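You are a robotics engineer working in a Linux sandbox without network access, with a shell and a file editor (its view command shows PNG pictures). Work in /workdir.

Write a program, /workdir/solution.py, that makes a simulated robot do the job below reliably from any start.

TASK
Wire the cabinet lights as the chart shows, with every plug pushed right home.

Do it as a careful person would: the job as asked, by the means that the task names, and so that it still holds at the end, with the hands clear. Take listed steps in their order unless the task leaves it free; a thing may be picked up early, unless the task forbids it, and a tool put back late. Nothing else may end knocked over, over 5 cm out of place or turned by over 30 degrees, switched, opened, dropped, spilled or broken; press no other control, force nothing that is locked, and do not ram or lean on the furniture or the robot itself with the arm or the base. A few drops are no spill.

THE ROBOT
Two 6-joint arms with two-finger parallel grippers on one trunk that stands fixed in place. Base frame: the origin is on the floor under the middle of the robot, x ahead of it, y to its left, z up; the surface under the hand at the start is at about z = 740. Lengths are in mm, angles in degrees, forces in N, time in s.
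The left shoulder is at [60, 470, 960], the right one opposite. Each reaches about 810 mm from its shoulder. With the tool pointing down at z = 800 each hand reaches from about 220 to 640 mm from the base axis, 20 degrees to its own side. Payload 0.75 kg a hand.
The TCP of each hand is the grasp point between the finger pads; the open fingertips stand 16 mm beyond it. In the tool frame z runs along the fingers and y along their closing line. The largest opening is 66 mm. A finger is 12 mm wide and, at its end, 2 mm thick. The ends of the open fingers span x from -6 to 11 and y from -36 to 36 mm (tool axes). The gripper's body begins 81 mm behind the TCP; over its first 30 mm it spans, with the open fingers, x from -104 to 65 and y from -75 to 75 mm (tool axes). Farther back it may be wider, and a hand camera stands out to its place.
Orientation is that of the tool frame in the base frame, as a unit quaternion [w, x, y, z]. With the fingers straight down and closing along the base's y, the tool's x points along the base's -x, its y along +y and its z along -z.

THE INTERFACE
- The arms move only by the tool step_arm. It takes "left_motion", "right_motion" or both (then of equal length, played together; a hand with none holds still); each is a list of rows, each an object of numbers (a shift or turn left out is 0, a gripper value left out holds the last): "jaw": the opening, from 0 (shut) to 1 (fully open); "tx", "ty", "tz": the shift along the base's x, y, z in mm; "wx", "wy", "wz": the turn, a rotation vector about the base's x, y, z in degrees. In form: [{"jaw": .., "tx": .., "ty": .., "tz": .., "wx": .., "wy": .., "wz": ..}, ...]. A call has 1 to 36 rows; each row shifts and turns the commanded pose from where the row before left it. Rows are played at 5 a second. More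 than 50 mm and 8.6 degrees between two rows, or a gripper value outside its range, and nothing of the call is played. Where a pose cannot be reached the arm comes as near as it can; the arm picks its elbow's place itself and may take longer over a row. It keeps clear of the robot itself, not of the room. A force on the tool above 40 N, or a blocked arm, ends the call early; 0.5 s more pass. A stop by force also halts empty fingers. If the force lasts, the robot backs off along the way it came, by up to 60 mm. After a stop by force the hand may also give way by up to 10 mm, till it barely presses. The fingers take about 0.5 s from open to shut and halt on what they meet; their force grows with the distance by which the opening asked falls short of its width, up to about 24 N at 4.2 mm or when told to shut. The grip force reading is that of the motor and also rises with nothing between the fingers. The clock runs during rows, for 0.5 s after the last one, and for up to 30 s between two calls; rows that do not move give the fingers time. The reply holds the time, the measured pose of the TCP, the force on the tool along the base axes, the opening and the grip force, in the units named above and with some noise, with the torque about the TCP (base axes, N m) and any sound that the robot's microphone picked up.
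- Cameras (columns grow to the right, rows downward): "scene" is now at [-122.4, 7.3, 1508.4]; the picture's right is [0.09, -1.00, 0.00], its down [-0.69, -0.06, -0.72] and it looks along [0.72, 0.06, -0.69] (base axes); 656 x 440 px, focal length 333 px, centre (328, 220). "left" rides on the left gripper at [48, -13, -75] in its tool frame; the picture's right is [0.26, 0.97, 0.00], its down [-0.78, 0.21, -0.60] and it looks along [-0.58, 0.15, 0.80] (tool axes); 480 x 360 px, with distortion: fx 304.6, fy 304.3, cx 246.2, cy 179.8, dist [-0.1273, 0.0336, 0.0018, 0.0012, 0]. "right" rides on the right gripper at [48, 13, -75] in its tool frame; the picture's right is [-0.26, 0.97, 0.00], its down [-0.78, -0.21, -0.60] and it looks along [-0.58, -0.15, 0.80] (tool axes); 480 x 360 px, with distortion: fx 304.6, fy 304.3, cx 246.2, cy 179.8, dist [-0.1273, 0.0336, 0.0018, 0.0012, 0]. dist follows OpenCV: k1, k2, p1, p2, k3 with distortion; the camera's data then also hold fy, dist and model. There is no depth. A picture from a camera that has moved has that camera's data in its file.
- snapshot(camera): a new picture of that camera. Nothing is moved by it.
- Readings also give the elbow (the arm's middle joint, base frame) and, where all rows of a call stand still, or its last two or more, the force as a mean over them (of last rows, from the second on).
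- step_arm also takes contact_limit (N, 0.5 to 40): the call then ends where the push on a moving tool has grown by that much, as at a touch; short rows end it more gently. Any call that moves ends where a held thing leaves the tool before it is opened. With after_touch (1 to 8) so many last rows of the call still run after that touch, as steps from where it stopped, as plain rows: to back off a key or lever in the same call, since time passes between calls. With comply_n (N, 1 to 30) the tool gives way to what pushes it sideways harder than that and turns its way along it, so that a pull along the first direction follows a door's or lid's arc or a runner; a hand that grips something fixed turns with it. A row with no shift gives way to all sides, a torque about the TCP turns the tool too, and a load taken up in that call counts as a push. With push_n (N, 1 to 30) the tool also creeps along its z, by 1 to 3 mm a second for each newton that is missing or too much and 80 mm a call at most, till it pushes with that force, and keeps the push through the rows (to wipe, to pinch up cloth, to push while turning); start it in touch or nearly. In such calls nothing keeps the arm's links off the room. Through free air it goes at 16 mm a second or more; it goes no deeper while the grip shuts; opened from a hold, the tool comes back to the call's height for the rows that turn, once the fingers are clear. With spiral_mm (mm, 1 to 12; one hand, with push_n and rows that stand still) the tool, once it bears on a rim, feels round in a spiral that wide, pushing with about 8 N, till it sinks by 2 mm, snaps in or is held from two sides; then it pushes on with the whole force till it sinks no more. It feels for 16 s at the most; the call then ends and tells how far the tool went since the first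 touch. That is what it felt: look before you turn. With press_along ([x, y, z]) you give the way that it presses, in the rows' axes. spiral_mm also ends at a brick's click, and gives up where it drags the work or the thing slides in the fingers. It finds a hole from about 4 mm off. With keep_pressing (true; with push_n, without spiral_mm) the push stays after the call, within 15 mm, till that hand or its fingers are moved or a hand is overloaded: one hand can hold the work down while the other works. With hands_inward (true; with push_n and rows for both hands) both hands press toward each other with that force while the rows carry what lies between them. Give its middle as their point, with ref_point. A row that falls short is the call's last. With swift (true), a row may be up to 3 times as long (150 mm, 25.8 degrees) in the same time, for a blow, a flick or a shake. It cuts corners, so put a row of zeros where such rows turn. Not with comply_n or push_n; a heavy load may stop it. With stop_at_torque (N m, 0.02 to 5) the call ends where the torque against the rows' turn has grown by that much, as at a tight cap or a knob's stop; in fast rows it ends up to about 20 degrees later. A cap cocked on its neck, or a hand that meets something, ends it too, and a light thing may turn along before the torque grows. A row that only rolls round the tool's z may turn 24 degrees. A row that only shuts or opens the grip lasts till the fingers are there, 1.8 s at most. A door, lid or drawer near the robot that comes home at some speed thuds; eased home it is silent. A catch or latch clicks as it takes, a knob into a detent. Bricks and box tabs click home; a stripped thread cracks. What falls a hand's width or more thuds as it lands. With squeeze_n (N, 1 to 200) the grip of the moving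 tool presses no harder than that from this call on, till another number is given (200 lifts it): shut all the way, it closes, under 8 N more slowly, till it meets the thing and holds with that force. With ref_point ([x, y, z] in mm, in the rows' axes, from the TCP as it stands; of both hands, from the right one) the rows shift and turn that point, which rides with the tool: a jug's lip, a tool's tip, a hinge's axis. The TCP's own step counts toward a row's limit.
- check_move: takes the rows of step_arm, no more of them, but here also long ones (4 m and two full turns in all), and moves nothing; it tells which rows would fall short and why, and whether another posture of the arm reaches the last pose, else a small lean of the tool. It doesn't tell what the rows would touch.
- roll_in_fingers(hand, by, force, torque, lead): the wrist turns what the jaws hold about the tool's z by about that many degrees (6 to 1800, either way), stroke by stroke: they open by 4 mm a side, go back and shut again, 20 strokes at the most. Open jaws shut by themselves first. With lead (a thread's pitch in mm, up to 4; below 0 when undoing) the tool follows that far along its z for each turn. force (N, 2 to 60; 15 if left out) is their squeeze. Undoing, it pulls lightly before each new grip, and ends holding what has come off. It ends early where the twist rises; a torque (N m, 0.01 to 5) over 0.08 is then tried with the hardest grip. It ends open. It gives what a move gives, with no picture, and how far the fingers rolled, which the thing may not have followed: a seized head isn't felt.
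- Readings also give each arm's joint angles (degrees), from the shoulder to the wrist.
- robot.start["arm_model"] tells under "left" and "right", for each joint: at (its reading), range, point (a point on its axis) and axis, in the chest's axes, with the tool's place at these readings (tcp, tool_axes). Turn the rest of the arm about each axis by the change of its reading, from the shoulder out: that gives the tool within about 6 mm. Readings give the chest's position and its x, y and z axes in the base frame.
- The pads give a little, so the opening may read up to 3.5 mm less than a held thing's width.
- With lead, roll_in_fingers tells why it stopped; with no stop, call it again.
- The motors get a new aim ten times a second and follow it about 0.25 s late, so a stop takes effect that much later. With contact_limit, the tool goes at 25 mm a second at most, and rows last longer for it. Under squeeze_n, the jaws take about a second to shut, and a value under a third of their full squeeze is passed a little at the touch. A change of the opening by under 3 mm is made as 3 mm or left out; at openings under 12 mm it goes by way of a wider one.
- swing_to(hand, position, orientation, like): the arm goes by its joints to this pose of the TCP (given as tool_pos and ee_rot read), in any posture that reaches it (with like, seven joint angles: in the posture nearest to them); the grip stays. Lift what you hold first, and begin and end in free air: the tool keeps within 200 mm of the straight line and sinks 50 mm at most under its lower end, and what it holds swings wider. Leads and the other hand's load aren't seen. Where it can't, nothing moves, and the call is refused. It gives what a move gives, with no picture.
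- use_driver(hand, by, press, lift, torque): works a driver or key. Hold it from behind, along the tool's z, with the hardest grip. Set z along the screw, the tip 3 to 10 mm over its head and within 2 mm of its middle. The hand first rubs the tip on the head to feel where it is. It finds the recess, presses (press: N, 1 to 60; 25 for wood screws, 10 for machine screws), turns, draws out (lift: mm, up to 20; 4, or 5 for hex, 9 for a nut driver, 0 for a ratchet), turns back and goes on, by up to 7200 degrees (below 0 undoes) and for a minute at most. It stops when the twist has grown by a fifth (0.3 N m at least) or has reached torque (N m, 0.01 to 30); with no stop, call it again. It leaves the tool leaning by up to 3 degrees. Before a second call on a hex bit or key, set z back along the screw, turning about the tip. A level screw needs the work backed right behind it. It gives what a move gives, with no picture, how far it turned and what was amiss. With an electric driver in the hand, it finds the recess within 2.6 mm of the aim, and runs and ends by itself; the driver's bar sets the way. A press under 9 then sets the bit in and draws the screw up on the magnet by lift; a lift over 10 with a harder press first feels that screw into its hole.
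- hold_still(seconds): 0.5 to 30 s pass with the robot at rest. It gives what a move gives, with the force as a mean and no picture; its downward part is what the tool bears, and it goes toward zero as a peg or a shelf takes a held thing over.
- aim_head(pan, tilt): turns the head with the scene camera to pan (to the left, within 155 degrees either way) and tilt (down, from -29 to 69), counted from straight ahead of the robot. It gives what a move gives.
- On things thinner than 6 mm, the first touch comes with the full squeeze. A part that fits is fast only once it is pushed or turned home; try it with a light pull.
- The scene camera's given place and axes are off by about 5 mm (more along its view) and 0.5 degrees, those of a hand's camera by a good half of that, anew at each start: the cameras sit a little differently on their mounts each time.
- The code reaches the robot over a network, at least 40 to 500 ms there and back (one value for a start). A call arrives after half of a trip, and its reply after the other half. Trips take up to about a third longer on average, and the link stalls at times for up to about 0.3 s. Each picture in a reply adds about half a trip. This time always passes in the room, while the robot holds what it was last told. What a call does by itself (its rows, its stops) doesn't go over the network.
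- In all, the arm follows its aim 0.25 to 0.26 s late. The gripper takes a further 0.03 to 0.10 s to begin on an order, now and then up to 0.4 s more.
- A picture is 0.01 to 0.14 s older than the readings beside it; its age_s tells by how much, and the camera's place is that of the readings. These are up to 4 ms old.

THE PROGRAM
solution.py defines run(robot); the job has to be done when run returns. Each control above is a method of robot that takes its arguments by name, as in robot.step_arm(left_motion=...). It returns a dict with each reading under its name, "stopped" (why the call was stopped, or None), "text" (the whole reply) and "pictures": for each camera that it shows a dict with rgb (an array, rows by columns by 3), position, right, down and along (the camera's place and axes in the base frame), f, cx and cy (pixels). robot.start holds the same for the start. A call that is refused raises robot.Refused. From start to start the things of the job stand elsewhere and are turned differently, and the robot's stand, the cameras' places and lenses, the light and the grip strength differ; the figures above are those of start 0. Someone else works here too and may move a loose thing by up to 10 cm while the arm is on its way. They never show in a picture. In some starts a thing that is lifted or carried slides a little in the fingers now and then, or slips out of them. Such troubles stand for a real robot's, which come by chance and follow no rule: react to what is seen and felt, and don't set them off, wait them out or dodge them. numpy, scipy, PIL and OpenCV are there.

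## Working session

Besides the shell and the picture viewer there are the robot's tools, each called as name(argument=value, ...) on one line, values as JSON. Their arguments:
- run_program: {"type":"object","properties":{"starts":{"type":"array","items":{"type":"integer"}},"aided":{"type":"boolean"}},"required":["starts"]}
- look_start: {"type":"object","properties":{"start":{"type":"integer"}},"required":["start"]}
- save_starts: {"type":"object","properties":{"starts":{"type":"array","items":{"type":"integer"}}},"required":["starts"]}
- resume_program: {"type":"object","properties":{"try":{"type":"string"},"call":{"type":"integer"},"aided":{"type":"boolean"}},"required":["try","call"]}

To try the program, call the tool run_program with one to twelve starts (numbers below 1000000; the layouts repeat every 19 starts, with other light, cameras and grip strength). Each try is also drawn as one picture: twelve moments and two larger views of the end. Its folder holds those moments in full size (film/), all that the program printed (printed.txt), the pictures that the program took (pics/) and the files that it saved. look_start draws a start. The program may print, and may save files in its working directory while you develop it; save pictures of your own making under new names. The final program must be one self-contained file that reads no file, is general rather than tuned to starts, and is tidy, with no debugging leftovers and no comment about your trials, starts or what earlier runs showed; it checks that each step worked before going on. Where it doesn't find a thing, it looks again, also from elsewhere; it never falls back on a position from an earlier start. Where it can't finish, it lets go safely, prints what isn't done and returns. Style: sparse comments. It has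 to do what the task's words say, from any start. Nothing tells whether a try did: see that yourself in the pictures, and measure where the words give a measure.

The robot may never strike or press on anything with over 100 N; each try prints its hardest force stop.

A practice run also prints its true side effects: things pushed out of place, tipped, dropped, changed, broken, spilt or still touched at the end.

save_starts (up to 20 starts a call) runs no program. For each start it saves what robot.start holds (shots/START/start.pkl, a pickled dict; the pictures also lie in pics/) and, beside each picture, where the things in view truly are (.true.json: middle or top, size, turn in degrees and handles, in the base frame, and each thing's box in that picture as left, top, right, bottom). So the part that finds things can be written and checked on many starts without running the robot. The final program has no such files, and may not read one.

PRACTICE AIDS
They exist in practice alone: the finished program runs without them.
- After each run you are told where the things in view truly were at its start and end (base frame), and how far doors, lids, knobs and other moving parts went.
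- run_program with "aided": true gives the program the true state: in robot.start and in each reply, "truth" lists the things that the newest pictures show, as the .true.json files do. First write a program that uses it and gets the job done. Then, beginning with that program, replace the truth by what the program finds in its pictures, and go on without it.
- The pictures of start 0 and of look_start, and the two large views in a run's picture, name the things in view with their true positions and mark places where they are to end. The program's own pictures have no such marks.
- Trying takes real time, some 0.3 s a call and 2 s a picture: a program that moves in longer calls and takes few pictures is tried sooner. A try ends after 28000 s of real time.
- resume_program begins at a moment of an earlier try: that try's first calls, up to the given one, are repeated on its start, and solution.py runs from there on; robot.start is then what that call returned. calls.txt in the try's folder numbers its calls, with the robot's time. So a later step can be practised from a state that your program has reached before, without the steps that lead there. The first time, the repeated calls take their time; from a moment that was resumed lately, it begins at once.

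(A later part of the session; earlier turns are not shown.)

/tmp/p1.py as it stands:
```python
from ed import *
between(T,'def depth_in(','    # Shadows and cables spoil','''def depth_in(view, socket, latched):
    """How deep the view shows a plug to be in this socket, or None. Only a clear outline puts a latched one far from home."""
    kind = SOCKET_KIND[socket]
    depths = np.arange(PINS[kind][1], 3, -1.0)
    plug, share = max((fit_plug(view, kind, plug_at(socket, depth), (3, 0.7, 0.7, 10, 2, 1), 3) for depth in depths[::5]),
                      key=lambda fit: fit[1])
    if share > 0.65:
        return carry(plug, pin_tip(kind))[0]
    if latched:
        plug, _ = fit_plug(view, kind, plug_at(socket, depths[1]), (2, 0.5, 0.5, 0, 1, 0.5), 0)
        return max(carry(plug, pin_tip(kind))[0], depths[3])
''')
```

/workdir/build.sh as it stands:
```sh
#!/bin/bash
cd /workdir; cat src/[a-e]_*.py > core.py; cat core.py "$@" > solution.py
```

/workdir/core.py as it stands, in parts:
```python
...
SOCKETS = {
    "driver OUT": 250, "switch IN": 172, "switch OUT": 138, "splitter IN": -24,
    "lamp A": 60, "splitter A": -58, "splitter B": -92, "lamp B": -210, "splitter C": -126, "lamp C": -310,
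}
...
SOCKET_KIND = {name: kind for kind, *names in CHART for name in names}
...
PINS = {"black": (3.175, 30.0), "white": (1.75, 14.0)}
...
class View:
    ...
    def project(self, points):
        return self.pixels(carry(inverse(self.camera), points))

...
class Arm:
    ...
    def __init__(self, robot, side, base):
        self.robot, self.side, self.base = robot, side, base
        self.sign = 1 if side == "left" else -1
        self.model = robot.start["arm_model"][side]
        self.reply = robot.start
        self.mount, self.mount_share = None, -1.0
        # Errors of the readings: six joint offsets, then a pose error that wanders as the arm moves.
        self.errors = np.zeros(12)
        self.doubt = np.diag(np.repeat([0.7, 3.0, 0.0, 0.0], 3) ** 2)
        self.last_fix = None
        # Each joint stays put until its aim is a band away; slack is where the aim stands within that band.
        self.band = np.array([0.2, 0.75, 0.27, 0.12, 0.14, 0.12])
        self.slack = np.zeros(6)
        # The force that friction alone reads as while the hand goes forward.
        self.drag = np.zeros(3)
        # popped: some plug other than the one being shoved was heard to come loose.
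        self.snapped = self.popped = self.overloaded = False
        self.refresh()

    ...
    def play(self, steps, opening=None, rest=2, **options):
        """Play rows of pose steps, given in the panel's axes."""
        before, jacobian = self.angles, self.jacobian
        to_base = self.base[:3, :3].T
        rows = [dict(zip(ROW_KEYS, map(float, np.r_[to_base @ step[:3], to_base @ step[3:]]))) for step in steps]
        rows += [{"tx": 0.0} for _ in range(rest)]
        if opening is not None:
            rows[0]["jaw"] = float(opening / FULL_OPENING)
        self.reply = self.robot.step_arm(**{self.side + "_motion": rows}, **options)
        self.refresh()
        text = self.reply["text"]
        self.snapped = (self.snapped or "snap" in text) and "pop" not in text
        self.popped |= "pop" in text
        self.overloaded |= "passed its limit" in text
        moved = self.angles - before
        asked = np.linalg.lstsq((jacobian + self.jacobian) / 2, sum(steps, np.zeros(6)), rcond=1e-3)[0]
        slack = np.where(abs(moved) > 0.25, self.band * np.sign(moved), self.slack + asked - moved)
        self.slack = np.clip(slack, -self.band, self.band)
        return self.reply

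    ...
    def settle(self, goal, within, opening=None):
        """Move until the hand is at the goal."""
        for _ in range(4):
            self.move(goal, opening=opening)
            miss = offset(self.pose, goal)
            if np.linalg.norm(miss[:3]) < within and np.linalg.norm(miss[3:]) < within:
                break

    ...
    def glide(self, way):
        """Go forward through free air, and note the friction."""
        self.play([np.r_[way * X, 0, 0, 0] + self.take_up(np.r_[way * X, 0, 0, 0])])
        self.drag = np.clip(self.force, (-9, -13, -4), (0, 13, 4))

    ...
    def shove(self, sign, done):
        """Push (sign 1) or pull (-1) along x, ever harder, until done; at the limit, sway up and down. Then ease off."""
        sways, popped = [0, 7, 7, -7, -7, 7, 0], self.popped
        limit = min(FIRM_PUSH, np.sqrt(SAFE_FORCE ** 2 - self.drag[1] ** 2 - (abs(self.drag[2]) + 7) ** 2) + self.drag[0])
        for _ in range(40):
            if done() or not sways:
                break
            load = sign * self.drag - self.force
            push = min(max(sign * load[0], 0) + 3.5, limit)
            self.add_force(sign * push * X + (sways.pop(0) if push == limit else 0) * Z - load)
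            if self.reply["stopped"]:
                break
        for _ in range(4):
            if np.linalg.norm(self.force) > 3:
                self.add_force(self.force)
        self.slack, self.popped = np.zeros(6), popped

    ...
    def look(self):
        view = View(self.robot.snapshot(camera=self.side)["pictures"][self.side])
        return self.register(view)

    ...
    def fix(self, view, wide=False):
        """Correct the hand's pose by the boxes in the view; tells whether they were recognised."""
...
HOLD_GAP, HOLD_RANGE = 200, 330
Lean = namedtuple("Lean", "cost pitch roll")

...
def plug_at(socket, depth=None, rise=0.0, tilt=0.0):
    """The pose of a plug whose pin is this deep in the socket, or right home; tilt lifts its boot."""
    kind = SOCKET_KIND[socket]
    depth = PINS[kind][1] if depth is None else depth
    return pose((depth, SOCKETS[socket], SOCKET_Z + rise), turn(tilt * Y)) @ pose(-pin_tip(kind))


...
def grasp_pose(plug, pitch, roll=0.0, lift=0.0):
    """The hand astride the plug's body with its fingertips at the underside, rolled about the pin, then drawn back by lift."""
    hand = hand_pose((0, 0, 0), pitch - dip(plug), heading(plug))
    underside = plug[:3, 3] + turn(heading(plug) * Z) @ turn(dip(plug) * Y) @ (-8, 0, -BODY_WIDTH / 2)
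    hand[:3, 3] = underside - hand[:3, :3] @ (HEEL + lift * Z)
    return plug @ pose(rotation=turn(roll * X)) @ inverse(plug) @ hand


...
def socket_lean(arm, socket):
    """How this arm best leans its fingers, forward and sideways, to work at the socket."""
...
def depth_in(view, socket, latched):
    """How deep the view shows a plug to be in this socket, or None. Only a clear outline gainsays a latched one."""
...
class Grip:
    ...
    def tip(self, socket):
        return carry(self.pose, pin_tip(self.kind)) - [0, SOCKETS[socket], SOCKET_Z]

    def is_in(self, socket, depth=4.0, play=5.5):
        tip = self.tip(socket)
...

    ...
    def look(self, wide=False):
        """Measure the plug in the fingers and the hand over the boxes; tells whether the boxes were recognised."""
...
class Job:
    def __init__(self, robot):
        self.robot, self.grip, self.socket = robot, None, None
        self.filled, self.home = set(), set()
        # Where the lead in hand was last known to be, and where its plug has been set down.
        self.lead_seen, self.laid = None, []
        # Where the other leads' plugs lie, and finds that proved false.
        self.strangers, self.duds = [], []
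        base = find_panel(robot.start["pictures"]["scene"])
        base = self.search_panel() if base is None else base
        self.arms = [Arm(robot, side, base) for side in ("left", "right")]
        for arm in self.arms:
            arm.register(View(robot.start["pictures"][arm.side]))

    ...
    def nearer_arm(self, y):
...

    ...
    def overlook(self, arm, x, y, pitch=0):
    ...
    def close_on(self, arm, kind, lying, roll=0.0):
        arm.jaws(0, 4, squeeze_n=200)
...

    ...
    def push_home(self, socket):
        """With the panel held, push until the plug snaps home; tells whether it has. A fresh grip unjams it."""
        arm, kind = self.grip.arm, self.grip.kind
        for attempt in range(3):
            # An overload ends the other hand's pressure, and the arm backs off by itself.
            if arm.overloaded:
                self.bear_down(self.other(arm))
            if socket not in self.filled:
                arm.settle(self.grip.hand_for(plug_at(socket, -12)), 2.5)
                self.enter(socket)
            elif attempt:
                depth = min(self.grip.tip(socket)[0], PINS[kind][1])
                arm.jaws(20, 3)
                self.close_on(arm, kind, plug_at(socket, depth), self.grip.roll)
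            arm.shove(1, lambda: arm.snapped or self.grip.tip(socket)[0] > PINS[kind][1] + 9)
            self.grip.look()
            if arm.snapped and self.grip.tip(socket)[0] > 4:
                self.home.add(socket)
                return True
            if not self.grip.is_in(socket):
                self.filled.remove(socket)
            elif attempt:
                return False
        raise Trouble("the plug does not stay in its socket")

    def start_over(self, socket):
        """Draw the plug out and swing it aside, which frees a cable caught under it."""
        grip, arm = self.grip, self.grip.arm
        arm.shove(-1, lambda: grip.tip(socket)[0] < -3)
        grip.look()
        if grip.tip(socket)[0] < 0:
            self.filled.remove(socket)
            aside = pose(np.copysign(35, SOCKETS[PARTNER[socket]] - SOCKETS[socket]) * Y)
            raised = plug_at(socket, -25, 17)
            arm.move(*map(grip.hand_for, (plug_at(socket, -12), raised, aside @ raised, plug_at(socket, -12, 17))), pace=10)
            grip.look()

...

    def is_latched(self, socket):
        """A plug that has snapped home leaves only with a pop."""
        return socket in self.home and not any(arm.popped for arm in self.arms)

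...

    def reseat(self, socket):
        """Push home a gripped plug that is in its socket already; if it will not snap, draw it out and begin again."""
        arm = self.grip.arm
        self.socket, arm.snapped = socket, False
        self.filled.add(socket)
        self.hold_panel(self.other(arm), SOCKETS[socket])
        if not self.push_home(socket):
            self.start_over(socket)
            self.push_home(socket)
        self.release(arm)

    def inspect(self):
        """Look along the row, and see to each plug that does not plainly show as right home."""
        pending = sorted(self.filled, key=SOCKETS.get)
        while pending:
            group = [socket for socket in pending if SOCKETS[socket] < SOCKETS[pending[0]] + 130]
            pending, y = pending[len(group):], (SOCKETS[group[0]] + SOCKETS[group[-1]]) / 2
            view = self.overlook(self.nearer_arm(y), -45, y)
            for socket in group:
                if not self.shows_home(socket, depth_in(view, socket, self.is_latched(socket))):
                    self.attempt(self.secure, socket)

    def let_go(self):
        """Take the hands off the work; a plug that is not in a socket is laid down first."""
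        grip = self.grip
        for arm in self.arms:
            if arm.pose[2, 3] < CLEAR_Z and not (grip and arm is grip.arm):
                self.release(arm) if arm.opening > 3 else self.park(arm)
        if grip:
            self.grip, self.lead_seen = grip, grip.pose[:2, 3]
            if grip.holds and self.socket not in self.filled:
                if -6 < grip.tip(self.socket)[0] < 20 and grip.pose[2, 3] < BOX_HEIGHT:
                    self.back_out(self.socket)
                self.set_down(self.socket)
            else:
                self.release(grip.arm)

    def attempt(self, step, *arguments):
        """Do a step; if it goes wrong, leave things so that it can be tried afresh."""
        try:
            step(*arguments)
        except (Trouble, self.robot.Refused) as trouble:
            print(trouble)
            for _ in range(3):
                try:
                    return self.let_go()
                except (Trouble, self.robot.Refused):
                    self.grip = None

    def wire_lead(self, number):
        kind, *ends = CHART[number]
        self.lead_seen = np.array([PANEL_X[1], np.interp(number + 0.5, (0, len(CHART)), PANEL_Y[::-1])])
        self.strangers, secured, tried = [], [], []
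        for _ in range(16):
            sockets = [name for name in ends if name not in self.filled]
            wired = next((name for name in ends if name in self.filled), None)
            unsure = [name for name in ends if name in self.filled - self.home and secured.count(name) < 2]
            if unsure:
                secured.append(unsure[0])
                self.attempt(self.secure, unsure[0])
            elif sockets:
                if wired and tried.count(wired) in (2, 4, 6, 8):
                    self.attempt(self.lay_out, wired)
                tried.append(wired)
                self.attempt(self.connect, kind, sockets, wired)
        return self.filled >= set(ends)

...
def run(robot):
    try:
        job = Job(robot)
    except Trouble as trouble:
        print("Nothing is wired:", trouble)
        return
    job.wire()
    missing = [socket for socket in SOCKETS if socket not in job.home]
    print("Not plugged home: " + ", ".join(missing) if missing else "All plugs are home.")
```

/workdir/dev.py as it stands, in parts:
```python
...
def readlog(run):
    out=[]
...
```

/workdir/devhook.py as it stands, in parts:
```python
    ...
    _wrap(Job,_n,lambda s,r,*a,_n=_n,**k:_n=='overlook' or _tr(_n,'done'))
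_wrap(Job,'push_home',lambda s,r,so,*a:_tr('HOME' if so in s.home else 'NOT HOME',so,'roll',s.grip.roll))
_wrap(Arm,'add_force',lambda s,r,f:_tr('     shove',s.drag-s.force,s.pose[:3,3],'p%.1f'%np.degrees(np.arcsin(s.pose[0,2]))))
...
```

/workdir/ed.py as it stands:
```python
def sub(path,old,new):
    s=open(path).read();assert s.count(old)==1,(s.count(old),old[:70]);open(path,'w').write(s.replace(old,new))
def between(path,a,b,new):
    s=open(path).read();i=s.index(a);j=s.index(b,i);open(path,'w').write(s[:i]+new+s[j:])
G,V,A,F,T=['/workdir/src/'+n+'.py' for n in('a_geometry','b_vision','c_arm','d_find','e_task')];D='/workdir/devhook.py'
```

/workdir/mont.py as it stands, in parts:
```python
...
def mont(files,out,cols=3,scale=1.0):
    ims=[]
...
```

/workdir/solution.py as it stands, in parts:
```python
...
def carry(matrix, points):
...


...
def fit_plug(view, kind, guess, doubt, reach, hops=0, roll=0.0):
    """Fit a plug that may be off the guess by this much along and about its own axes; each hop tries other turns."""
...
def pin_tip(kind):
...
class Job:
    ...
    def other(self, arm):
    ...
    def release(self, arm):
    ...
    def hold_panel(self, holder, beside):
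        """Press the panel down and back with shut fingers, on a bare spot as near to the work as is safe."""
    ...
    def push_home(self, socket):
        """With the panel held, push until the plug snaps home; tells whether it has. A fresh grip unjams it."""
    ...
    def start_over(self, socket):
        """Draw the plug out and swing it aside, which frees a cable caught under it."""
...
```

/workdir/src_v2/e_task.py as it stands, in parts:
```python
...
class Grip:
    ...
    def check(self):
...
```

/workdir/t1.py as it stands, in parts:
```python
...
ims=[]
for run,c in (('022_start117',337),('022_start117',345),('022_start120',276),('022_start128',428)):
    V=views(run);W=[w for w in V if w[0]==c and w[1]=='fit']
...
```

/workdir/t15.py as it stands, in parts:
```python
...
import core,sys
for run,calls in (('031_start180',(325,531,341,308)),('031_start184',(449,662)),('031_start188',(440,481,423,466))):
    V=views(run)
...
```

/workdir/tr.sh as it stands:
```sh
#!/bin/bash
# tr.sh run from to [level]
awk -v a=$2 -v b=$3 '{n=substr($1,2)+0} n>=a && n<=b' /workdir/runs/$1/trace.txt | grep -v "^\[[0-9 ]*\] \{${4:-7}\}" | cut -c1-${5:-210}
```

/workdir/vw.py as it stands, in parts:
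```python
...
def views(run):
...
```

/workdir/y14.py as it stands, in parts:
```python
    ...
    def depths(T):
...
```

```bash
cd /workdir && cat >> /tmp/p1.py <<'E'
sub(A,'''        # popped: some plug other than the one being shoved was heard to come loose.
        self.snapped = self.popped = self.overloaded = False
''','''        self.snapped = self.overloaded = False
        # How often some plug other than the one being shoved was heard to come loose.
        self.pops = 0
''')
sub(A,'self.popped |= "pop" in text','self.pops += "pop" in text')
sub(A,'sways, popped = [0, 7, 7, -7, -7, 7, 0], self.popped','sways, pops = [0, 7, 7, -7, -7, 7, 0], self.pops')
sub(A,'self.slack, self.popped = np.zeros(6), popped','self.slack, self.pops = np.zeros(6), pops')
sub(T,'''        self.filled, self.home = set(), set()
''','''        # The sockets that hold a plug; those whose plug has snapped in, with the pops heard by then; those seen right home.
        self.filled, self.snapped, self.home = set(), {}, set()
''')
sub(T,'''        """With the panel held, push until the plug snaps home; tells whether it has. A fresh grip unjams it."""''',
'''        """With the panel held, push until the plug snaps in; tells whether it has, now or earlier. A fresh grip unjams it."""''')
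sub(T,'''            if arm.snapped and self.grip.tip(socket)[0] > 4:
                self.home.add(socket)
                return True
            if not self.grip.is_in(socket):
                self.filled.remove(socket)
''','''            if (arm.snapped or socket in self.snapped) and self.grip.tip(socket)[0] > 4:
                self.snapped[socket] = self.pops()
                return True
            if not self.grip.is_in(socket):
                self.vacate(socket)
''')
sub(T,'''        if grip.tip(socket)[0] < 0:
            self.filled.remove(socket)
''','''        if grip.tip(socket)[0] < 0:
            self.vacate(socket)
''')
between(T,'    def is_latched(','    def reseat(','''    def vacate(self, socket):
        self.filled.remove(socket)
        self.snapped.pop(socket, None)

    def pops(self):
        return sum(arm.pops for arm in self.arms)

    def shortfall(self, view, socket):
        """How far the plug is seen to be from the bottom of its socket. One that has snapped in leaves only with a pop."""
        depth = depth_in(view, socket, self.snapped.get(socket) == self.pops())
        short = np.inf if depth is None else PINS[SOCKET_KIND[socket]][1] - depth
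        if short < HOME_PLAY and socket in self.snapped:
            self.home.add(socket)
        return short

    def secure(self, socket):
        """Look at a plug from close by; unless it shows as right home, grip it afresh and push again."""
        kind, arm = SOCKET_KIND[socket], min(self.arms, key=lambda arm: socket_lean(arm, socket))
        _, pitch, roll = socket_lean(arm, socket)
        self.socket = socket
        self.overlook(arm, -30, SOCKETS[socket])
        for lift in (50, 25):
            arm.settle(grasp_pose(plug_at(socket), pitch, roll, lift), 3.0, 36)
            view = arm.look()
            arm.fix(view)
            short = self.shortfall(view, socket)
            if short < np.inf:
                break
        if socket in self.home:
            return
        if short > CATCH_PLAY or socket not in self.snapped:
            self.vacate(socket)
            self.lead_seen = plug_at(socket, -10)[:2, 3]
        if short == np.inf:
            return
        depth = PINS[kind][1] - short
        for lift in (20, 0):
            arm.settle(grasp_pose(plug_at(socket, depth - 4), pitch, roll, lift), 1.5, 24)
        arm.glide(4)
        self.close_on(arm, kind, plug_at(socket, depth), roll)
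        self.reseat(socket)

''')
between(T,'    def inspect(','    def let_go(','''    def inspect(self):
        """Look along the row, and see to each plug that does not plainly show as right home."""
        pending, self.home = sorted(self.filled, key=SOCKETS.get), set()
        while pending:
            group = [socket for socket in pending if SOCKETS[socket] < SOCKETS[pending[0]] + 110]
            pending, y = pending[len(group):], (SOCKETS[group[0]] + SOCKETS[group[-1]]) / 2
            view = self.overlook(self.nearer_arm(y), -45, y)
            for socket in group:
                self.shortfall(view, socket)
                if socket not in self.home:
                    self.attempt(self.secure, socket)

''')
sub(T,'name in self.filled - self.home and','name in self.filled - self.snapped.keys() and')
sub(T,'''        for _ in range(3):
            wired = all(''','''        for _ in range(4):
            wired = all(''')
sub(T,'''Lean = namedtuple''','''# How far from the bottom a plug may show and be right home, and how far it can be and still be behind the catch.
HOME_PLAY, CATCH_PLAY = 1.25, 4.5
Lean = namedtuple''')
sub(T,'"Not plugged home: "','"Not seen to be right home: "')
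sub(D,"'HOME' if so in s.home else","'HOME' if so in s.snapped else")
E
python /tmp/p1.py && ./build.sh && python unused.py; grep -n "filled.remove\|popped\|is_latched\|shows_home" src/*.py; cat body_lay.py; grep -n "^\[.*depth lamp C" runs/026_start166/trace.txt runs/026_start161/trace.txt runs/026_start158/trace.txt runs/023_start150/trace.txt; ./tr.sh 026_start161 612 640 3 120
```

```text
unused def run
unused def __init__
unused def __init__
unused def __init__
unused def __init__
unused def __init__
1729 138
src/e_task.py:690:        self.filled.remove(socket)
def body(job,stack):
    n=stack['wire_lead']['number'];kind,*ends=CHART[n]
    job.grip=None
    for arm in job.arms: arm.mount_share=1
    wired=[s for s in ends if s in job.filled][0]
    job.attempt(job.lay_out,wired)
    for _ in range(2):
        sockets=[s for s in ends if s not in job.filled]
        if sockets: job.attempt(job.connect,kind,sockets,wired)
    print(job.home)
runs/026_start166/trace.txt:937:[666 1030] depth lamp C 14.536665774549366
runs/026_start161/trace.txt:881:[624 1070] depth lamp C 13.282962262419137
runs/026_start158/trace.txt:963:[656 1019] depth lamp C 13.211676128948458
runs/023_start150/trace.txt:1096:[749 1301] depth lamp C 14.081403669815163
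[612 1050] enter done
[619 1059] HOME lamp C roll 0.0
[624 1070] depth lamp C 13.282962262419137
[624 1070] depth lamp B 11.33453857383023
[626 1073] depth splitter C 14.21444531690236
[626 1073] depth splitter B 13.74353238731258
[626 1073] depth splitter A 13.932538430683646
[626 1073] depth splitter IN 30.0
[629 1080] depth lamp A 13.910978812562686
[629 1080] depth switch OUT 30.0
[629 1080] depth switch IN 30.0
[631 1083] depth driver OUT 30.0
[631 1083] inspect done
[632 1085] END real 1922 cpu 171
```

```bash
cd /workdir && for r in 026_start166 026_start158 023_start150; do grep "HOME" runs/$r/trace.txt | tail -1; done; sed -n '618,624p' runs/026_start161/calls.txt | cut -c1-150
cat > body_ins.py <<'E'
def body(job,stack):
    job.snapped={s:0 for s in job.home};job.home=set();job.grip=None
    for arm in job.arms: arm.mount_share=1
    for _ in range(4):
        job.attempt(job.inspect);print(sorted(SOCKETS.keys()-job.home))
        if len(job.home)==10: break
    for arm in job.arms: job.attempt(job.park,arm)
E
```

```text
[661 1020] HOME lamp C roll 0.0
[651 1008] HOME lamp C roll 0.0
[744 1290] HOME lamp C roll 0.0
618 1059.0 s step_arm
619 1059.2 s snapshot
620 1061.0 s step_arm
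621 1062.4 s step_arm
622 1067.5 s step_arm
623 1069.5 s step_arm
624 1069.8 s snapshot
```

```bash
cd /workdir && ./build.sh devhook.py && time python mkres.py body_ins.py 026_start161:621 026_start166:663 026_start158:653 023_start150:746 2>&1 | tail
```

```text
026_start161:621 1062.4 ['park', 'overlook', 'inspect', 'attempt', 'wire'] lamp C
026_start166:663 1023.2 ['park', 'overlook', 'inspect', 'attempt', 'wire'] lamp C
026_start158:653 1012.0 ['park', 'overlook', 'inspect', 'attempt', 'wire'] lamp C
023_start150:746 1293.3 ['park', 'overlook', 'inspect', 'attempt', 'wire'] lamp C
real	7m13.127s
user	7m55.373s
sys	0m10.635s
```

```bash
cd /workdir && tail -c 600 solution.py | cut -c1-200; ls states | tail; ls runs | tail -3
```

```text
arms']:
        arm=Arm(robot,d['side'],d['base']);vars(arm).update(d);job.arms.append(arm)
    job.grip=None
    if S['grip']:
        d=dict(S['grip']);d['arm']=job.arms[d['arm']];job.grip=Grip(d['arm'],d['kind'],d['lying'],0);vars(job.grip).update(d)
    body(job,dict(S['stack']))
def body(job,stack):
    job.snapped={s:0 for s in job.home};job.home=set();job.grip=None
    for arm in job.arms: arm.mount_share=1
    for _ in range(4):
        job.attempt(job.inspect);print(sorted(SOCKETS.keys()-job.home))
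        if len(job.home)==10: break
    for arm in job.arms: job.attempt(job.park,arm)
019_start112_432.pkl
019_start96_286.pkl
019_start98_285.pkl
022_start115_403.pkl
022_start117_470.pkl
023_start150_746.pkl
026_start154_394.pkl
026_start158_653.pkl
026_start161_621.pkl
026_start166_663.pkl
032_start204
032_start207
032_start208
```

resume_program(try="026_start161", call=621, aided=true)

```text
start 161: the program ran to its end; ended at 1280 s after 145 calls; force stops 1, the hardest at 40 N; side effects: none; picture: runs/033_start161/film.png
truly, at the start (base frame, mm): black lead middle [513.0, 300.0, 761.0]; black plug middle [612.0, 340.0, 764.0], turned -90.0 degrees; black plug middle [612.0, 260.0, 764.0], turned -90.0 degrees; black lead middle [513.0, 155.0, 761.0]; black plug middle [612.0, 195.0, 764.0], turned -90.0 degrees; black plug middle [612.0, 115.0, 764.0], turned -90.0 degrees; white lead middle [513.0, 10.0, 761.0]; white plug middle [604.0, 50.0, 764.0], turned -90.0 degrees; white plug middle [604.0, -30.0, 764.0], turned -90.0 degrees; white lead middle [513.0, -135.0, 761.0]; white plug middle [604.0, -95.0, 764.0], turned -90.0 degrees; white plug middle [604.0, -175.0, 764.0], turned -90.0 degrees; white lead middle [513.0, -280.0, 761.0]; white plug middle [604.0, -240.0, 764.0], turned -90.0 degrees; white plug middle [604.0, -320.0, 764.0], turned -90.0 degrees; light panel middle [453.0, 10.0, 762.0], turned -90.0 degrees
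truly, at the end (base frame, mm): black lead middle [345.0, 214.0, 778.0]; black plug middle [389.0, 271.0, 771.0], turned -90.0 degrees; black plug middle [386.0, 193.0, 771.0], turned -90.0 degrees; black lead middle [375.0, 71.0, 779.0]; black plug middle [390.0, 159.0, 771.0], turned 90.0 degrees; black plug middle [390.0, -3.0, 771.0], turned -90.0 degrees; white lead middle [376.0, 42.0, 782.0]; white plug middle [382.0, 81.0, 771.0], turned -90.0 degrees; white plug middle [382.0, -37.0, 771.0], turned 90.0 degrees; white lead middle [341.0, -145.0, 767.0]; white plug middle [382.0, -71.0, 771.0], turned -84.0 degrees; white plug middle [382.0, -189.0, 771.0], turned -90.0 degrees; white lead middle [298.0, -201.0, 764.0]; white plug middle [382.0, -106.0, 771.0], turned -90.0 degrees; white plug middle [381.0, -289.0, 771.0], turned -91.0 degrees; orange t-shirt middle [488.0, 548.0, 784.0], its own corners (two of the hem, then the upper outer ends) [[480.0, 642.0, 743.0], [506.0, 538.0, 742.0], [359.0, 629.0, 752.0], [547.0, 617.0, 741.0]], the middle of its top edge [456.0, 438.0, 745.0], 12% lying open
['lamp B']
['lamp B']
[]
```

```bash
cd /workdir && ./tr.sh 033_start161 0 2000 6 150 | grep -v "  shove" | head -90; grep "  shove" runs/033_start161/trace.txt | cut -c1-100
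```

```text
[624 1070] depth lamp C 13.345476919829395
[624 1070] depth lamp B 11.238121729131628
[628 1074] depth lamp B 10.969963084379213
[632 1079]    drag [-6.8 -6.2  2.1]
[638 1090]    press left 5 [502.2, 43.7, 781.3] [-8.92, 7.29, 5.06]
[639 1092]    press left 20 [505.3, 41.3, 780.8] [3.84, 1.75, 17.6]
[639 1092] bear_down done
[639 1092] hold_panel done
[660 1122] NOSNAP 1
[661 1122]     look True 0.41 held [-2.3 -0.   8.1] tip [  12.3 -210.    12.5] h1 d0 | err [ 1.3 -0.3 -0.4] true d1
[661 1122] HOME lamp B roll 0.0
[663 1125] reseat done
[663 1125] secure done
[666 1133] depth splitter C 14.147915935104521
[666 1133] depth splitter B 13.80556116948669
[666 1133] depth splitter A 14.012134978426793
[666 1133] depth splitter IN 30.56007257664426
[669 1141] depth lamp A 13.949308932877319
[669 1141] depth switch OUT 29.976726441582308
[671 1143] depth switch IN 30.329370565345307
[671 1143] depth driver OUT 29.101175270496924
[671 1143] inspect done
[674 1148] depth lamp C 13.259702478145307
[674 1148] depth lamp B 11.653847719317174
[678 1152] depth lamp B 11.70646171210969
[684 1160]    drag [-6.2 -5.8  1.8]
[690 1171]    press left 5 [504.9, 44.5, 781.3] [-7.57, 6.18, 4.5]
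[691 1173]    press left 20 [508.0, 41.8, 780.8] [3.54, 1.8, 17.27]
[691 1173] bear_down done
[691 1173] hold_panel done
[706 1194]    !! right stopped in row 3 (right hand): the force on the tool passed its limit at 40 N (the readings are from after the stop); the comma
[707 1196]    !! right heard: pop
[710 1200] NOSNAP 1
[711 1200]     look True 0.81 held [-2.8 -0.1  6.9] tip [   0.1 -207.5   11.2] h0 d2 | err [ 0.1  0.4 -0.1] true d-1
[712 1202]    press left 20 [511.7, 39.4, 780.8] [4.59, 0.62, 13.95]
[712 1202] bear_down done
[715 1206]    drag [-5.6 -5.1  2.1]
[716 1206]     look True 0.87 held [-2.6 -0.   6.9] tip [ -10.3 -211.1   11.4] h-0 d0 | err [ 0.7  0.  -0.4] true d-2
[718 1208]     look True 0.68 held [-2.7 -0.   6.9] tip [  -6.4 -209.5   11.3] h-0 d0 | err [ 0.6  0.6 -0.5] true d-2
[720 1210]     look True 0.74 held [-2.7 -0.1  6.8] tip [  -2.5 -209.9   12.1] h-0 d-1 | err [ 0.5  0.2 -1.2] true d-3
[722 1211]     look True 0.80 held [-2.6 -0.   6.6] tip [  -0.6 -210.1   12.6] h-0 d0 | err [ 0.4 -0.1 -0.3] true d-2
[724 1213]     look True 0.89 held [-2.6  0.   6.7] tip [   1.4 -210.3   11.5] h0 d0 | err [ 0.4  0.7 -0.4] true d-2
[726 1215]     look True 0.91 held [-2.6  0.   6.7] tip [   2.7 -210.    11.5] h0 d0 | err [ 0.7  0.9 -0.4] true d-2
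[728 1216]     look True 0.83 held [-2.6  0.   6.7] tip [   3.3 -210.    11.7] h-0 d0 | err [-0.7  0.  -0.2] true d-2
[729 1219]    press right 7 [372.0, -189.2, 776.7] [-12.75, -8.24, 4.78]
[730 1219]     look True 0.93 held [-2.6 -0.   6.7] tip [   7.2 -210.1   11.6] h-1 d0 | err [ 0.2  0.1 -0.2] true d-2
[730 1219] enter done
[737 1229]    !! right heard: snap
[740 1232]     look True 0.52 held [-2.5 -0.   6.7] tip [  14.5 -210.3   12.3] h-0 d-0 | err [ 0.5 -0.2  0.2] true d-2
[740 1232] HOME lamp B roll 0.0
[742 1235] reseat done
[742 1235] secure done
[745 1243] depth splitter C 14.256689958167247
[745 1243] depth splitter B 13.919664356984473
[745 1243] depth splitter A 14.027640379921397
[745 1243] depth splitter IN 30.317935311994212
[748 1250] depth lamp A 13.955358290615727
[748 1250] depth switch OUT 29.9055475427241
[750 1253] depth switch IN 30.00387000665509
[750 1253] depth driver OUT 29.137680934262
[750 1253] inspect done
[753 1258] depth lamp C 13.334690969408499
[753 1258] depth lamp B 13.969834660194554
[755 1261] depth splitter C 14.147008579245039
[755 1261] depth splitter B 13.807296040838455
[755 1261] depth splitter A 13.919682442618761
[755 1261] depth splitter IN 30.358759331755877
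[758 1268] depth lamp A 13.751266966074176
[758 1268] depth switch OUT 29.99128852747271
[760 1271] depth switch IN 28.37120346771387
[765 1276] depth switch IN 30.017660177674593
[765 1276] secure done
[765 1276] depth driver OUT 29.09837685076456
[765 1276] inspect done
[766 1280] END real 349 cpu 5
[640 1094]      shove [ 0.8 -1.7  0.5] [ -18.2 -210.2   20.6] p3.7
[641 1095]      shove [ 4.1 -0.7  0.9] [ -18.2 -210.2   20.5] p3.6
[642 1096]      shove [ 4.1 -2.  -2.1] [ -18.1 -210.1   20.5] p3.6
[643 1098]      shove [ 5.1 -3.6 -2.8] [ -17.9 -210.2   20.3] p3.7
[644 1099]      shove [ 6.8 -0.2 -2.2] [ -17.6 -210.1   20.3] p3.7
[645 1101]      shove [10.1 -1.3 -3.1] [ -17.1 -210.    20.3] p3.8
[646 1102]      shove [12.5 -0.7 -2.1] [ -16.9 -210.    20.2] p3.8
[647 1103]      shove [18.8  5.1 -0.8] [ -16.7 -209.9   20.2] p3.9
[648 1105]      shove [19.5 -3.2 -5.6] [ -16.5 -210.    20.1] p3.8
[649 1106]      shove [26.4  1.8 -3.9] [ -16.4 -210.    20. ] p3.8
[650 1108]      shove [29.2  3.2 -3.2] [ -16.4 -210.    20. ] p3.8
[651 1109]      shove [26.9  1.1 -1.4] [ -16.4 -210.1   20. ] p3.8
[652 1110]      shove [25.4 -0.3 -0.3] [ -16.3 -210.1   20. ] p3.8
[653 1112]      shove [24.5 -2.6 -2.2] [ -16.3 -210.1   20. ] p3.8
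[654 1113]      shove [25.7 -1.2 -3.1] [ -16.3 -210.1   20. ] p3.8
[655 1114]      shove [26.1 -0.1 -2. ] [ -16.2 -210.1   19.9] p3.8
[656 1116]      shove [29.3  2.7 -0.2] [ -16.1 -210.    19.9] p3.8
[657 1117]      shove [ 1.1 -2.4  8. ] [ -16.6 -210.3   20.3] p3.7
[658 1119]      shove [-6.5 -4.9  7.9] [ -17.  -210.3   20.5] p3.6
[659 1120]      shove [-9.4 -9.1  5. ] [ -17.  -210.3   20.5] p3.6
[660 1122]      shove [-9.2 -7.7  6.1] [ -17.  -210.3   20.5] p3.6
[692 1175]      shove [-1.1 -4.1 -3.3] [ -18.8 -210.5   19.8] p3.5
[693 1176]      shove [ 3.  -1.3 -1.9] [ -18.8 -210.4   19.8] p3.6
[694 1178]      shove [ 5.7 -2.1 -4. ] [ -18.4 -210.3   19.9] p3.6
[695 1179]      shove [ 6.5 -1.9 -3.7] [ -18.4 -210.2   19.8] p3.6
[696 1180]      shove [ 9.5 -0.3 -2.4] [ -18.3 -210.1   19.7] p3.6
[697 1182]      shove [11.7 -0.4 -3.7] [ -17.8 -210.    19.6] p3.7
[698 1183]      shove [15.7  0.2 -2. ] [ -17.6 -210.1   19.5] p3.8
[699 1184]      shove [20.4  1.8 -4. ] [ -17.5 -210.1   19.5] p3.8
[700 1186]      shove [24.2  1.5 -2.5] [ -17.5 -210.1   19.4] p3.7
[701 1187]      shove [23.7 -2.2 -2.4] [ -17.3 -210.2   19.4] p3.8
[702 1188]      shove [27.4 -0.4 -2. ] [ -17.2 -210.1   19.3] p3.8
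[703 1190]      shove [27.9  1.9  1. ] [ -16.5 -210.1   19.6] p4.0
[704 1191]      shove [24.3 -2.5 -0.6] [ -16.1 -210.    19.5] p4.1
[705 1193]      shove [25.8 -0.3 -1.9] [ -15.6 -210.2   19.2] p4.2
[706 1194]      shove [31.4  4.4  1.4] [ -17.1 -210.3   19.5] p3.8
[707 1196]      shove [-18.5  -5.1  -3.9] [ -29.8 -207.7   18.6] p2.2
[708 1197]      shove [-8.2 -6.4 -2.3] [ -29.6 -207.8   18.6] p2.2
[709 1198]      shove [-7.5 -7.6 -1.8] [ -29.6 -207.8   18.6] p2.2
[710 1200]      shove [-5.5 -5.7 -1.3] [ -29.5 -207.8   18.7] p2.3
[731 1220]      shove [ 8.2 -2.4 -5.2] [ -22.3 -210.    18.1] p3.9
[732 1222]      shove [11.5  0.8 -1.2] [ -21.9 -210.    18. ] p3.9
[733 1223]      shove [14.  -0.8 -4.2] [ -21.4 -209.8   18.3] p3.9
[734 1225]      shove [16.7 -0.8 -2.9] [ -21.  -209.9   18.2] p4.1
[735 1226]      shove [17.  -2.5 -4.5] [ -20.2 -209.7   17.9] p4.2
[736 1227]      shove [22.1  2.  -3.3] [ -20.1 -209.7   17.9] p4.2
[737 1229]      shove [21.2 -1.6 -0.8] [ -15.7 -210.1   18.7] p4.7
[738 1230]      shove [ 0.2 -1.6  3.8] [ -15.8 -210.2   18.9] p4.6
[739 1232]      shove [-6.1 -5.3  3.5] [ -15.8 -210.1   18.9] p4.6
```

```bash
cd /workdir && python - <<'E'
from dev import readlog
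import cv2,numpy as np
from mont import mont
L=readlog('033_start161');ims=[]
for n in (624,628,661,678,711,740):
    o=L[n-621][2];p=list(o['pictures'].values())[0]['rgb'][:,:,::-1].copy()
    im=cv2.resize(p,None,fx=1.3,fy=1.3,interpolation=cv2.INTER_CUBIC);cv2.putText(im,str(n),(4,14),0,0.5,(0,255,255),1);ims.append(im)
mont(ims,'v/a.png',3)
E
```

```text
(no output)
```

View /workdir/v/a.png

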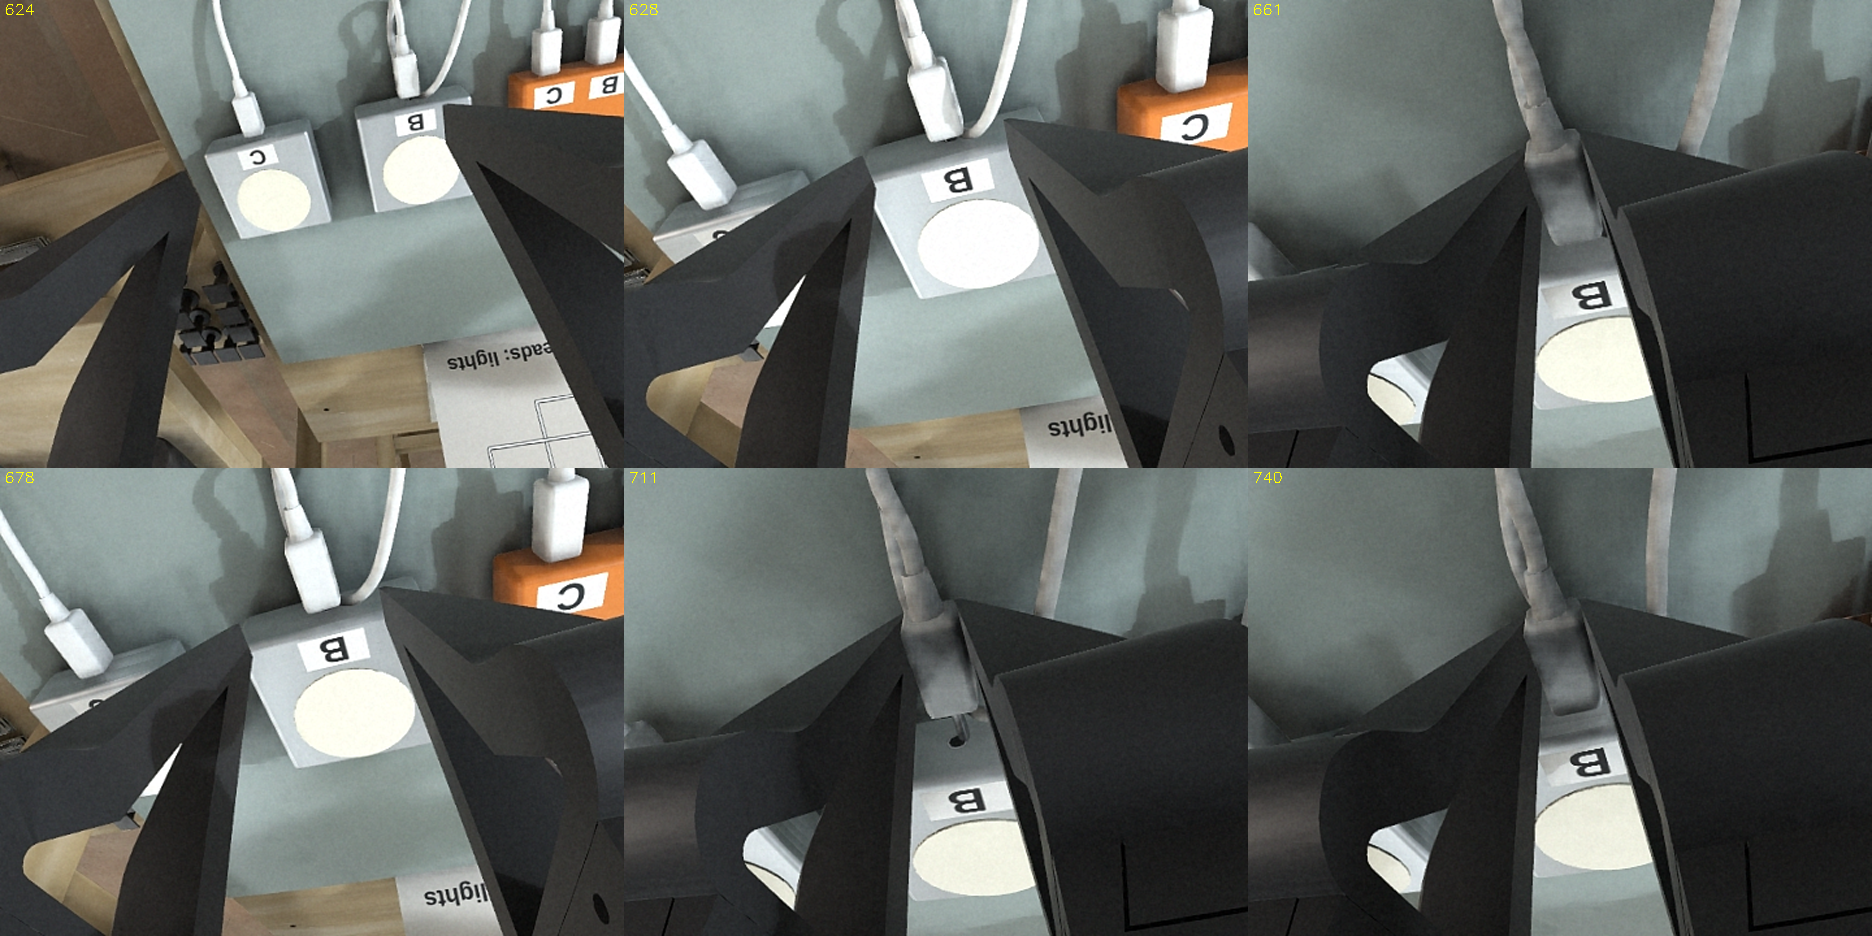

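```bash
cd /workdir && python - <<'E'
from vw import *
ims=[]
for run,so in (('026_start166','lamp B'),('026_start158','splitter A'),('023_start150','splitter B'),('022_start132','splitter B'),('026_start161','switch IN'),('022_start120','splitter A'),('031_start184','lamp C'),('023_start151','splitter C')):
    n,tag,_,r,v=[w for w in views(run) if w[1]=='depth' and w[2]==so][-1];v=v()
    c=v.project(plug_at(so)[:3,3]+[8,0,0]);x0,y0=int(np.clip(c[0]-45,0,390)),int(np.clip(c[1]-50,0,270))
    im=cv2.resize(v.rgb[y0:y0+90,x0:x0+90,::-1].astype(np.uint8),None,fx=4,fy=4,interpolation=cv2.INTER_CUBIC)
    cv2.putText(im,f'{run[9:]} {so} {r:.1f}',(4,14),0,0.5,(0,255,255),1);ims.append(im)
mont(ims,'v/a.png',4)
E
```

```text
(no output)
```

View /workdir/v/a.png

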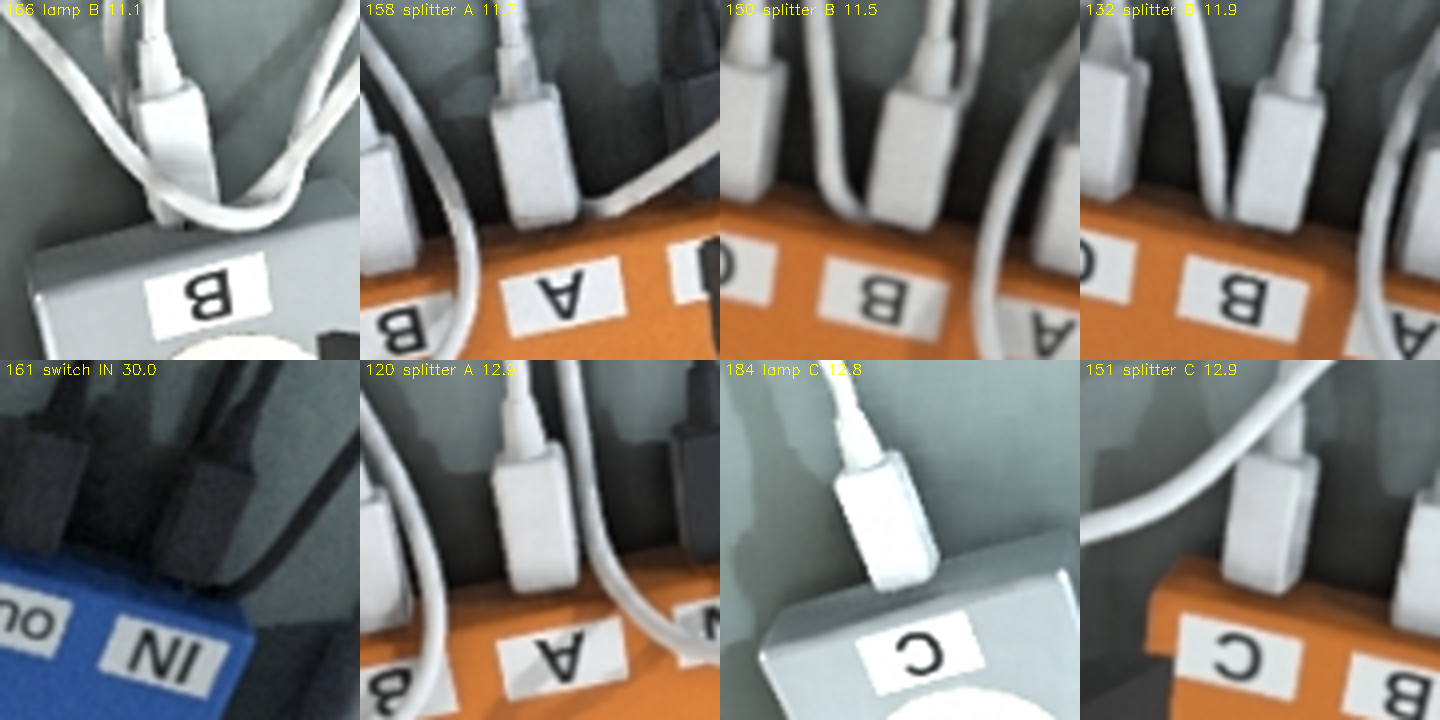

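```bash
cd /workdir && cat > /tmp/p2.py <<'E'
from ed import *
sub(T,'''        plug, _ = fit_plug(view, kind, plug_at(socket, depths[1]), (2, 0.5, 0.5, 0, 1, 0.5), 0)
        return max(carry(plug, pin_tip(kind))[0], depths[3])
''','''        plug, share = fit_plug(view, kind, plug_at(socket, depths[1]), (2, 0.5, 0.5, 0, 1, 0.5), 0)
        return carry(plug, pin_tip(kind))[0] if share > 0.25 else depths[0]
''')
sub(T,"Only a clear outline puts a latched one far from home.","A latched one is known to be near the bottom.")
sub(T,"push until the plug snaps in; tells whether it has, now or earlier. A fresh","push until the plug snaps in; tells whether it has. A fresh")
sub(T,"if (arm.snapped or socket in self.snapped) and self.grip","if arm.snapped and self.grip")
sub(T,'''# How far from the bottom a plug may show and be right home, and how far it can be and still be behind the catch.
HOME_PLAY, CATCH_PLAY = 1.25, 4.5
''','''# How far from the bottom of its socket a plug may seem to be and count as right home.
HOME_PLAY = 1.5
''')
between(T,'    def shortfall(','    def inspect(','''    def check(self, view, socket):
        """Note whether a plug is right home, and tell its depth. One that has snapped in leaves only with a pop."""
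        depth = depth_in(view, socket, self.snapped.get(socket) == self.pops())
        if socket in self.snapped and (depth or 0) > PINS[SOCKET_KIND[socket]][1] - HOME_PLAY:
            self.home.add(socket)
        return depth

    def secure(self, socket):
        """Look at a plug from close by; unless it shows as right home, grip it afresh and seat it."""
        kind, arm = SOCKET_KIND[socket], min(self.arms, key=lambda arm: socket_lean(arm, socket))
        _, pitch, roll = socket_lean(arm, socket)
        self.overlook(arm, -30, SOCKETS[socket])
        for lift in (50, 25):
            arm.settle(grasp_pose(plug_at(socket), pitch, roll, lift), 3.0, 36)
            view = arm.look()
            arm.fix(view)
            depth = self.check(view, socket)
            if depth is not None:
                break
        if socket in self.home:
            return
        # A cable pinched between plug and box lets the plug snap in, yet keeps it off the bottom.
        pinching = socket in self.snapped
        self.vacate(socket)
        self.lead_seen = plug_at(socket, -10)[:2, 3]
        if depth is None:
            return
        for lift in (20, 0):
            arm.settle(grasp_pose(plug_at(socket, depth - 4), pitch, roll, lift), 1.5, 24)
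        arm.glide(4)
        self.close_on(arm, kind, plug_at(socket, depth), roll)
        self.reseat(socket, pinching)

    def reseat(self, socket, pinching=False):
        """Push home a gripped plug that is in its socket already; if it cannot get there, draw it out and begin again."""
        arm = self.grip.arm
        self.socket, arm.snapped = socket, False
        self.filled.add(socket)
        self.hold_panel(self.other(arm), SOCKETS[socket])
        if pinching or not self.push_home(socket):
            self.start_over(socket)
            self.push_home(socket)
        self.release(arm)

''')
sub(T,"                self.shortfall(view, socket)\n","                self.check(view, socket)\n")
E
python /tmp/p2.py && ./build.sh && python unused.py | tail -1 && python mkres.py body_ins.py 026_start161:621 026_start166:663 026_start158:653 023_start150:746 && grep -c "^import pickle,sys,time" solution.py
```

```text
1727 138
026_start161:621 1062.4 ['park', 'overlook', 'inspect', 'attempt', 'wire'] lamp C
026_start166:663 1023.2 ['park', 'overlook', 'inspect', 'attempt', 'wire'] lamp C
026_start158:653 1012.0 ['park', 'overlook', 'inspect', 'attempt', 'wire'] lamp C
023_start150:746 1293.3 ['park', 'overlook', 'inspect', 'attempt', 'wire'] lamp C
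1
```

resume_program(try="026_start161", call=621, aided=true)

```text
start 161: the program ran to its end; ended at 1177 s after 78 calls; force stops 0; side effects: none; picture: runs/034_start161/film.png
truly, at the start (base frame, mm): black lead middle [513.0, 300.0, 761.0]; black plug middle [612.0, 340.0, 764.0], turned -90.0 degrees; black plug middle [612.0, 260.0, 764.0], turned -90.0 degrees; black lead middle [513.0, 155.0, 761.0]; black plug middle [612.0, 195.0, 764.0], turned -90.0 degrees; black plug middle [612.0, 115.0, 764.0], turned -90.0 degrees; white lead middle [513.0, 10.0, 761.0]; white plug middle [604.0, 50.0, 764.0], turned -90.0 degrees; white plug middle [604.0, -30.0, 764.0], turned -90.0 degrees; white lead middle [513.0, -135.0, 761.0]; white plug middle [604.0, -95.0, 764.0], turned -90.0 degrees; white plug middle [604.0, -175.0, 764.0], turned -90.0 degrees; white lead middle [513.0, -280.0, 761.0]; white plug middle [604.0, -240.0, 764.0], turned -90.0 degrees; white plug middle [604.0, -320.0, 764.0], turned -90.0 degrees; light panel middle [453.0, 10.0, 762.0], turned -90.0 degrees
truly, at the end (base frame, mm): black lead middle [345.0, 215.0, 778.0]; black plug middle [388.0, 271.0, 771.0], turned -90.0 degrees; black plug middle [386.0, 193.0, 771.0], turned -90.0 degrees; black lead middle [374.0, 71.0, 779.0]; black plug middle [389.0, 159.0, 771.0], turned 90.0 degrees; white lead middle [375.0, 42.0, 782.0]; white plug middle [381.0, 81.0, 771.0], turned -90.0 degrees; white plug middle [381.0, -37.0, 771.0], turned 90.0 degrees; white lead middle [339.0, -144.0, 768.0]; white plug middle [381.0, -71.0, 771.0], turned -83.0 degrees; white plug middle [381.0, -189.0, 771.0], turned -90.0 degrees; white lead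 middle [298.0, -202.0, 764.0]; white plug middle [381.0, -105.0, 771.0], turned -90.0 degrees; white plug middle [380.0, -289.0, 771.0], turned -91.0 degrees; orange t-shirt middle [488.0, 548.0, 784.0], its own corners (two of the hem, then the upper outer ends) [[480.0, 642.0, 743.0], [506.0, 538.0, 742.0], [359.0, 629.0, 752.0], [547.0, 617.0, 741.0]], the middle of its top edge [456.0, 438.0, 745.0], 12% lying open; rubber mallet middle [640.0, -573.0, 889.0], turned 90.0 degrees
['lamp B']
[]
```

resume_program(try="026_start166", call=663, aided=true)

```text
start 166: the program ran to its end; ended at 1124 s after 75 calls; force stops 0; side effects: none; picture: runs/035_start166/film.png
truly, at the start (base frame, mm): black lead middle [510.0, 420.0, 761.0]; black plug middle [609.0, 460.0, 764.0], turned -90.0 degrees; black plug middle [609.0, 380.0, 764.0], turned -90.0 degrees; black lead middle [509.0, 275.0, 761.0]; black plug middle [608.0, 315.0, 764.0], turned -90.0 degrees; black plug middle [608.0, 235.0, 764.0], turned -90.0 degrees; white lead middle [508.0, 130.0, 761.0]; white plug middle [600.0, 170.0, 764.0], turned -90.0 degrees; white plug middle [599.0, 90.0, 764.0], turned -90.0 degrees; white lead middle [508.0, -15.0, 761.0]; white plug middle [599.0, 25.0, 764.0], turned -90.0 degrees; white plug middle [598.0, -55.0, 764.0], turned -90.0 degrees; white lead middle [507.0, -160.0, 761.0]; white plug middle [598.0, -120.0, 764.0], turned -90.0 degrees; white plug middle [598.0, -200.0, 764.0], turned -90.0 degrees; light panel middle [448.0, 131.0, 762.0], turned -90.0 degrees
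truly, at the end (base frame, mm): black lead middle [355.0, 343.0, 790.0]; black plug middle [387.0, 393.0, 771.0], turned 89.0 degrees; black plug middle [386.0, 315.0, 771.0], turned -90.0 degrees; black lead middle [290.0, 205.0, 763.0]; black plug middle [386.0, 281.0, 771.0], turned -90.0 degrees; black plug middle [384.0, 119.0, 771.0], turned -91.0 degrees; white lead middle [342.0, 123.0, 767.0]; white plug middle [377.0, 203.0, 771.0], turned -92.0 degrees; white plug middle [377.0, 85.0, 771.0], turned -113.0 degrees; white lead middle [338.0, -25.0, 782.0]; white plug middle [376.0, 51.0, 771.0], turned -92.0 degrees; white plug middle [375.0, -67.0, 771.0], turned -90.0 degrees; white lead middle [347.0, -78.0, 768.0]; white plug middle [376.0, 17.0, 771.0], turned -90.0 degrees; white plug middle [375.0, -167.0, 771.0], turned -87.0 degrees; rubber mallet middle [640.0, -473.0, 889.0], turned 90.0 degrees
['lamp B']
[]
```

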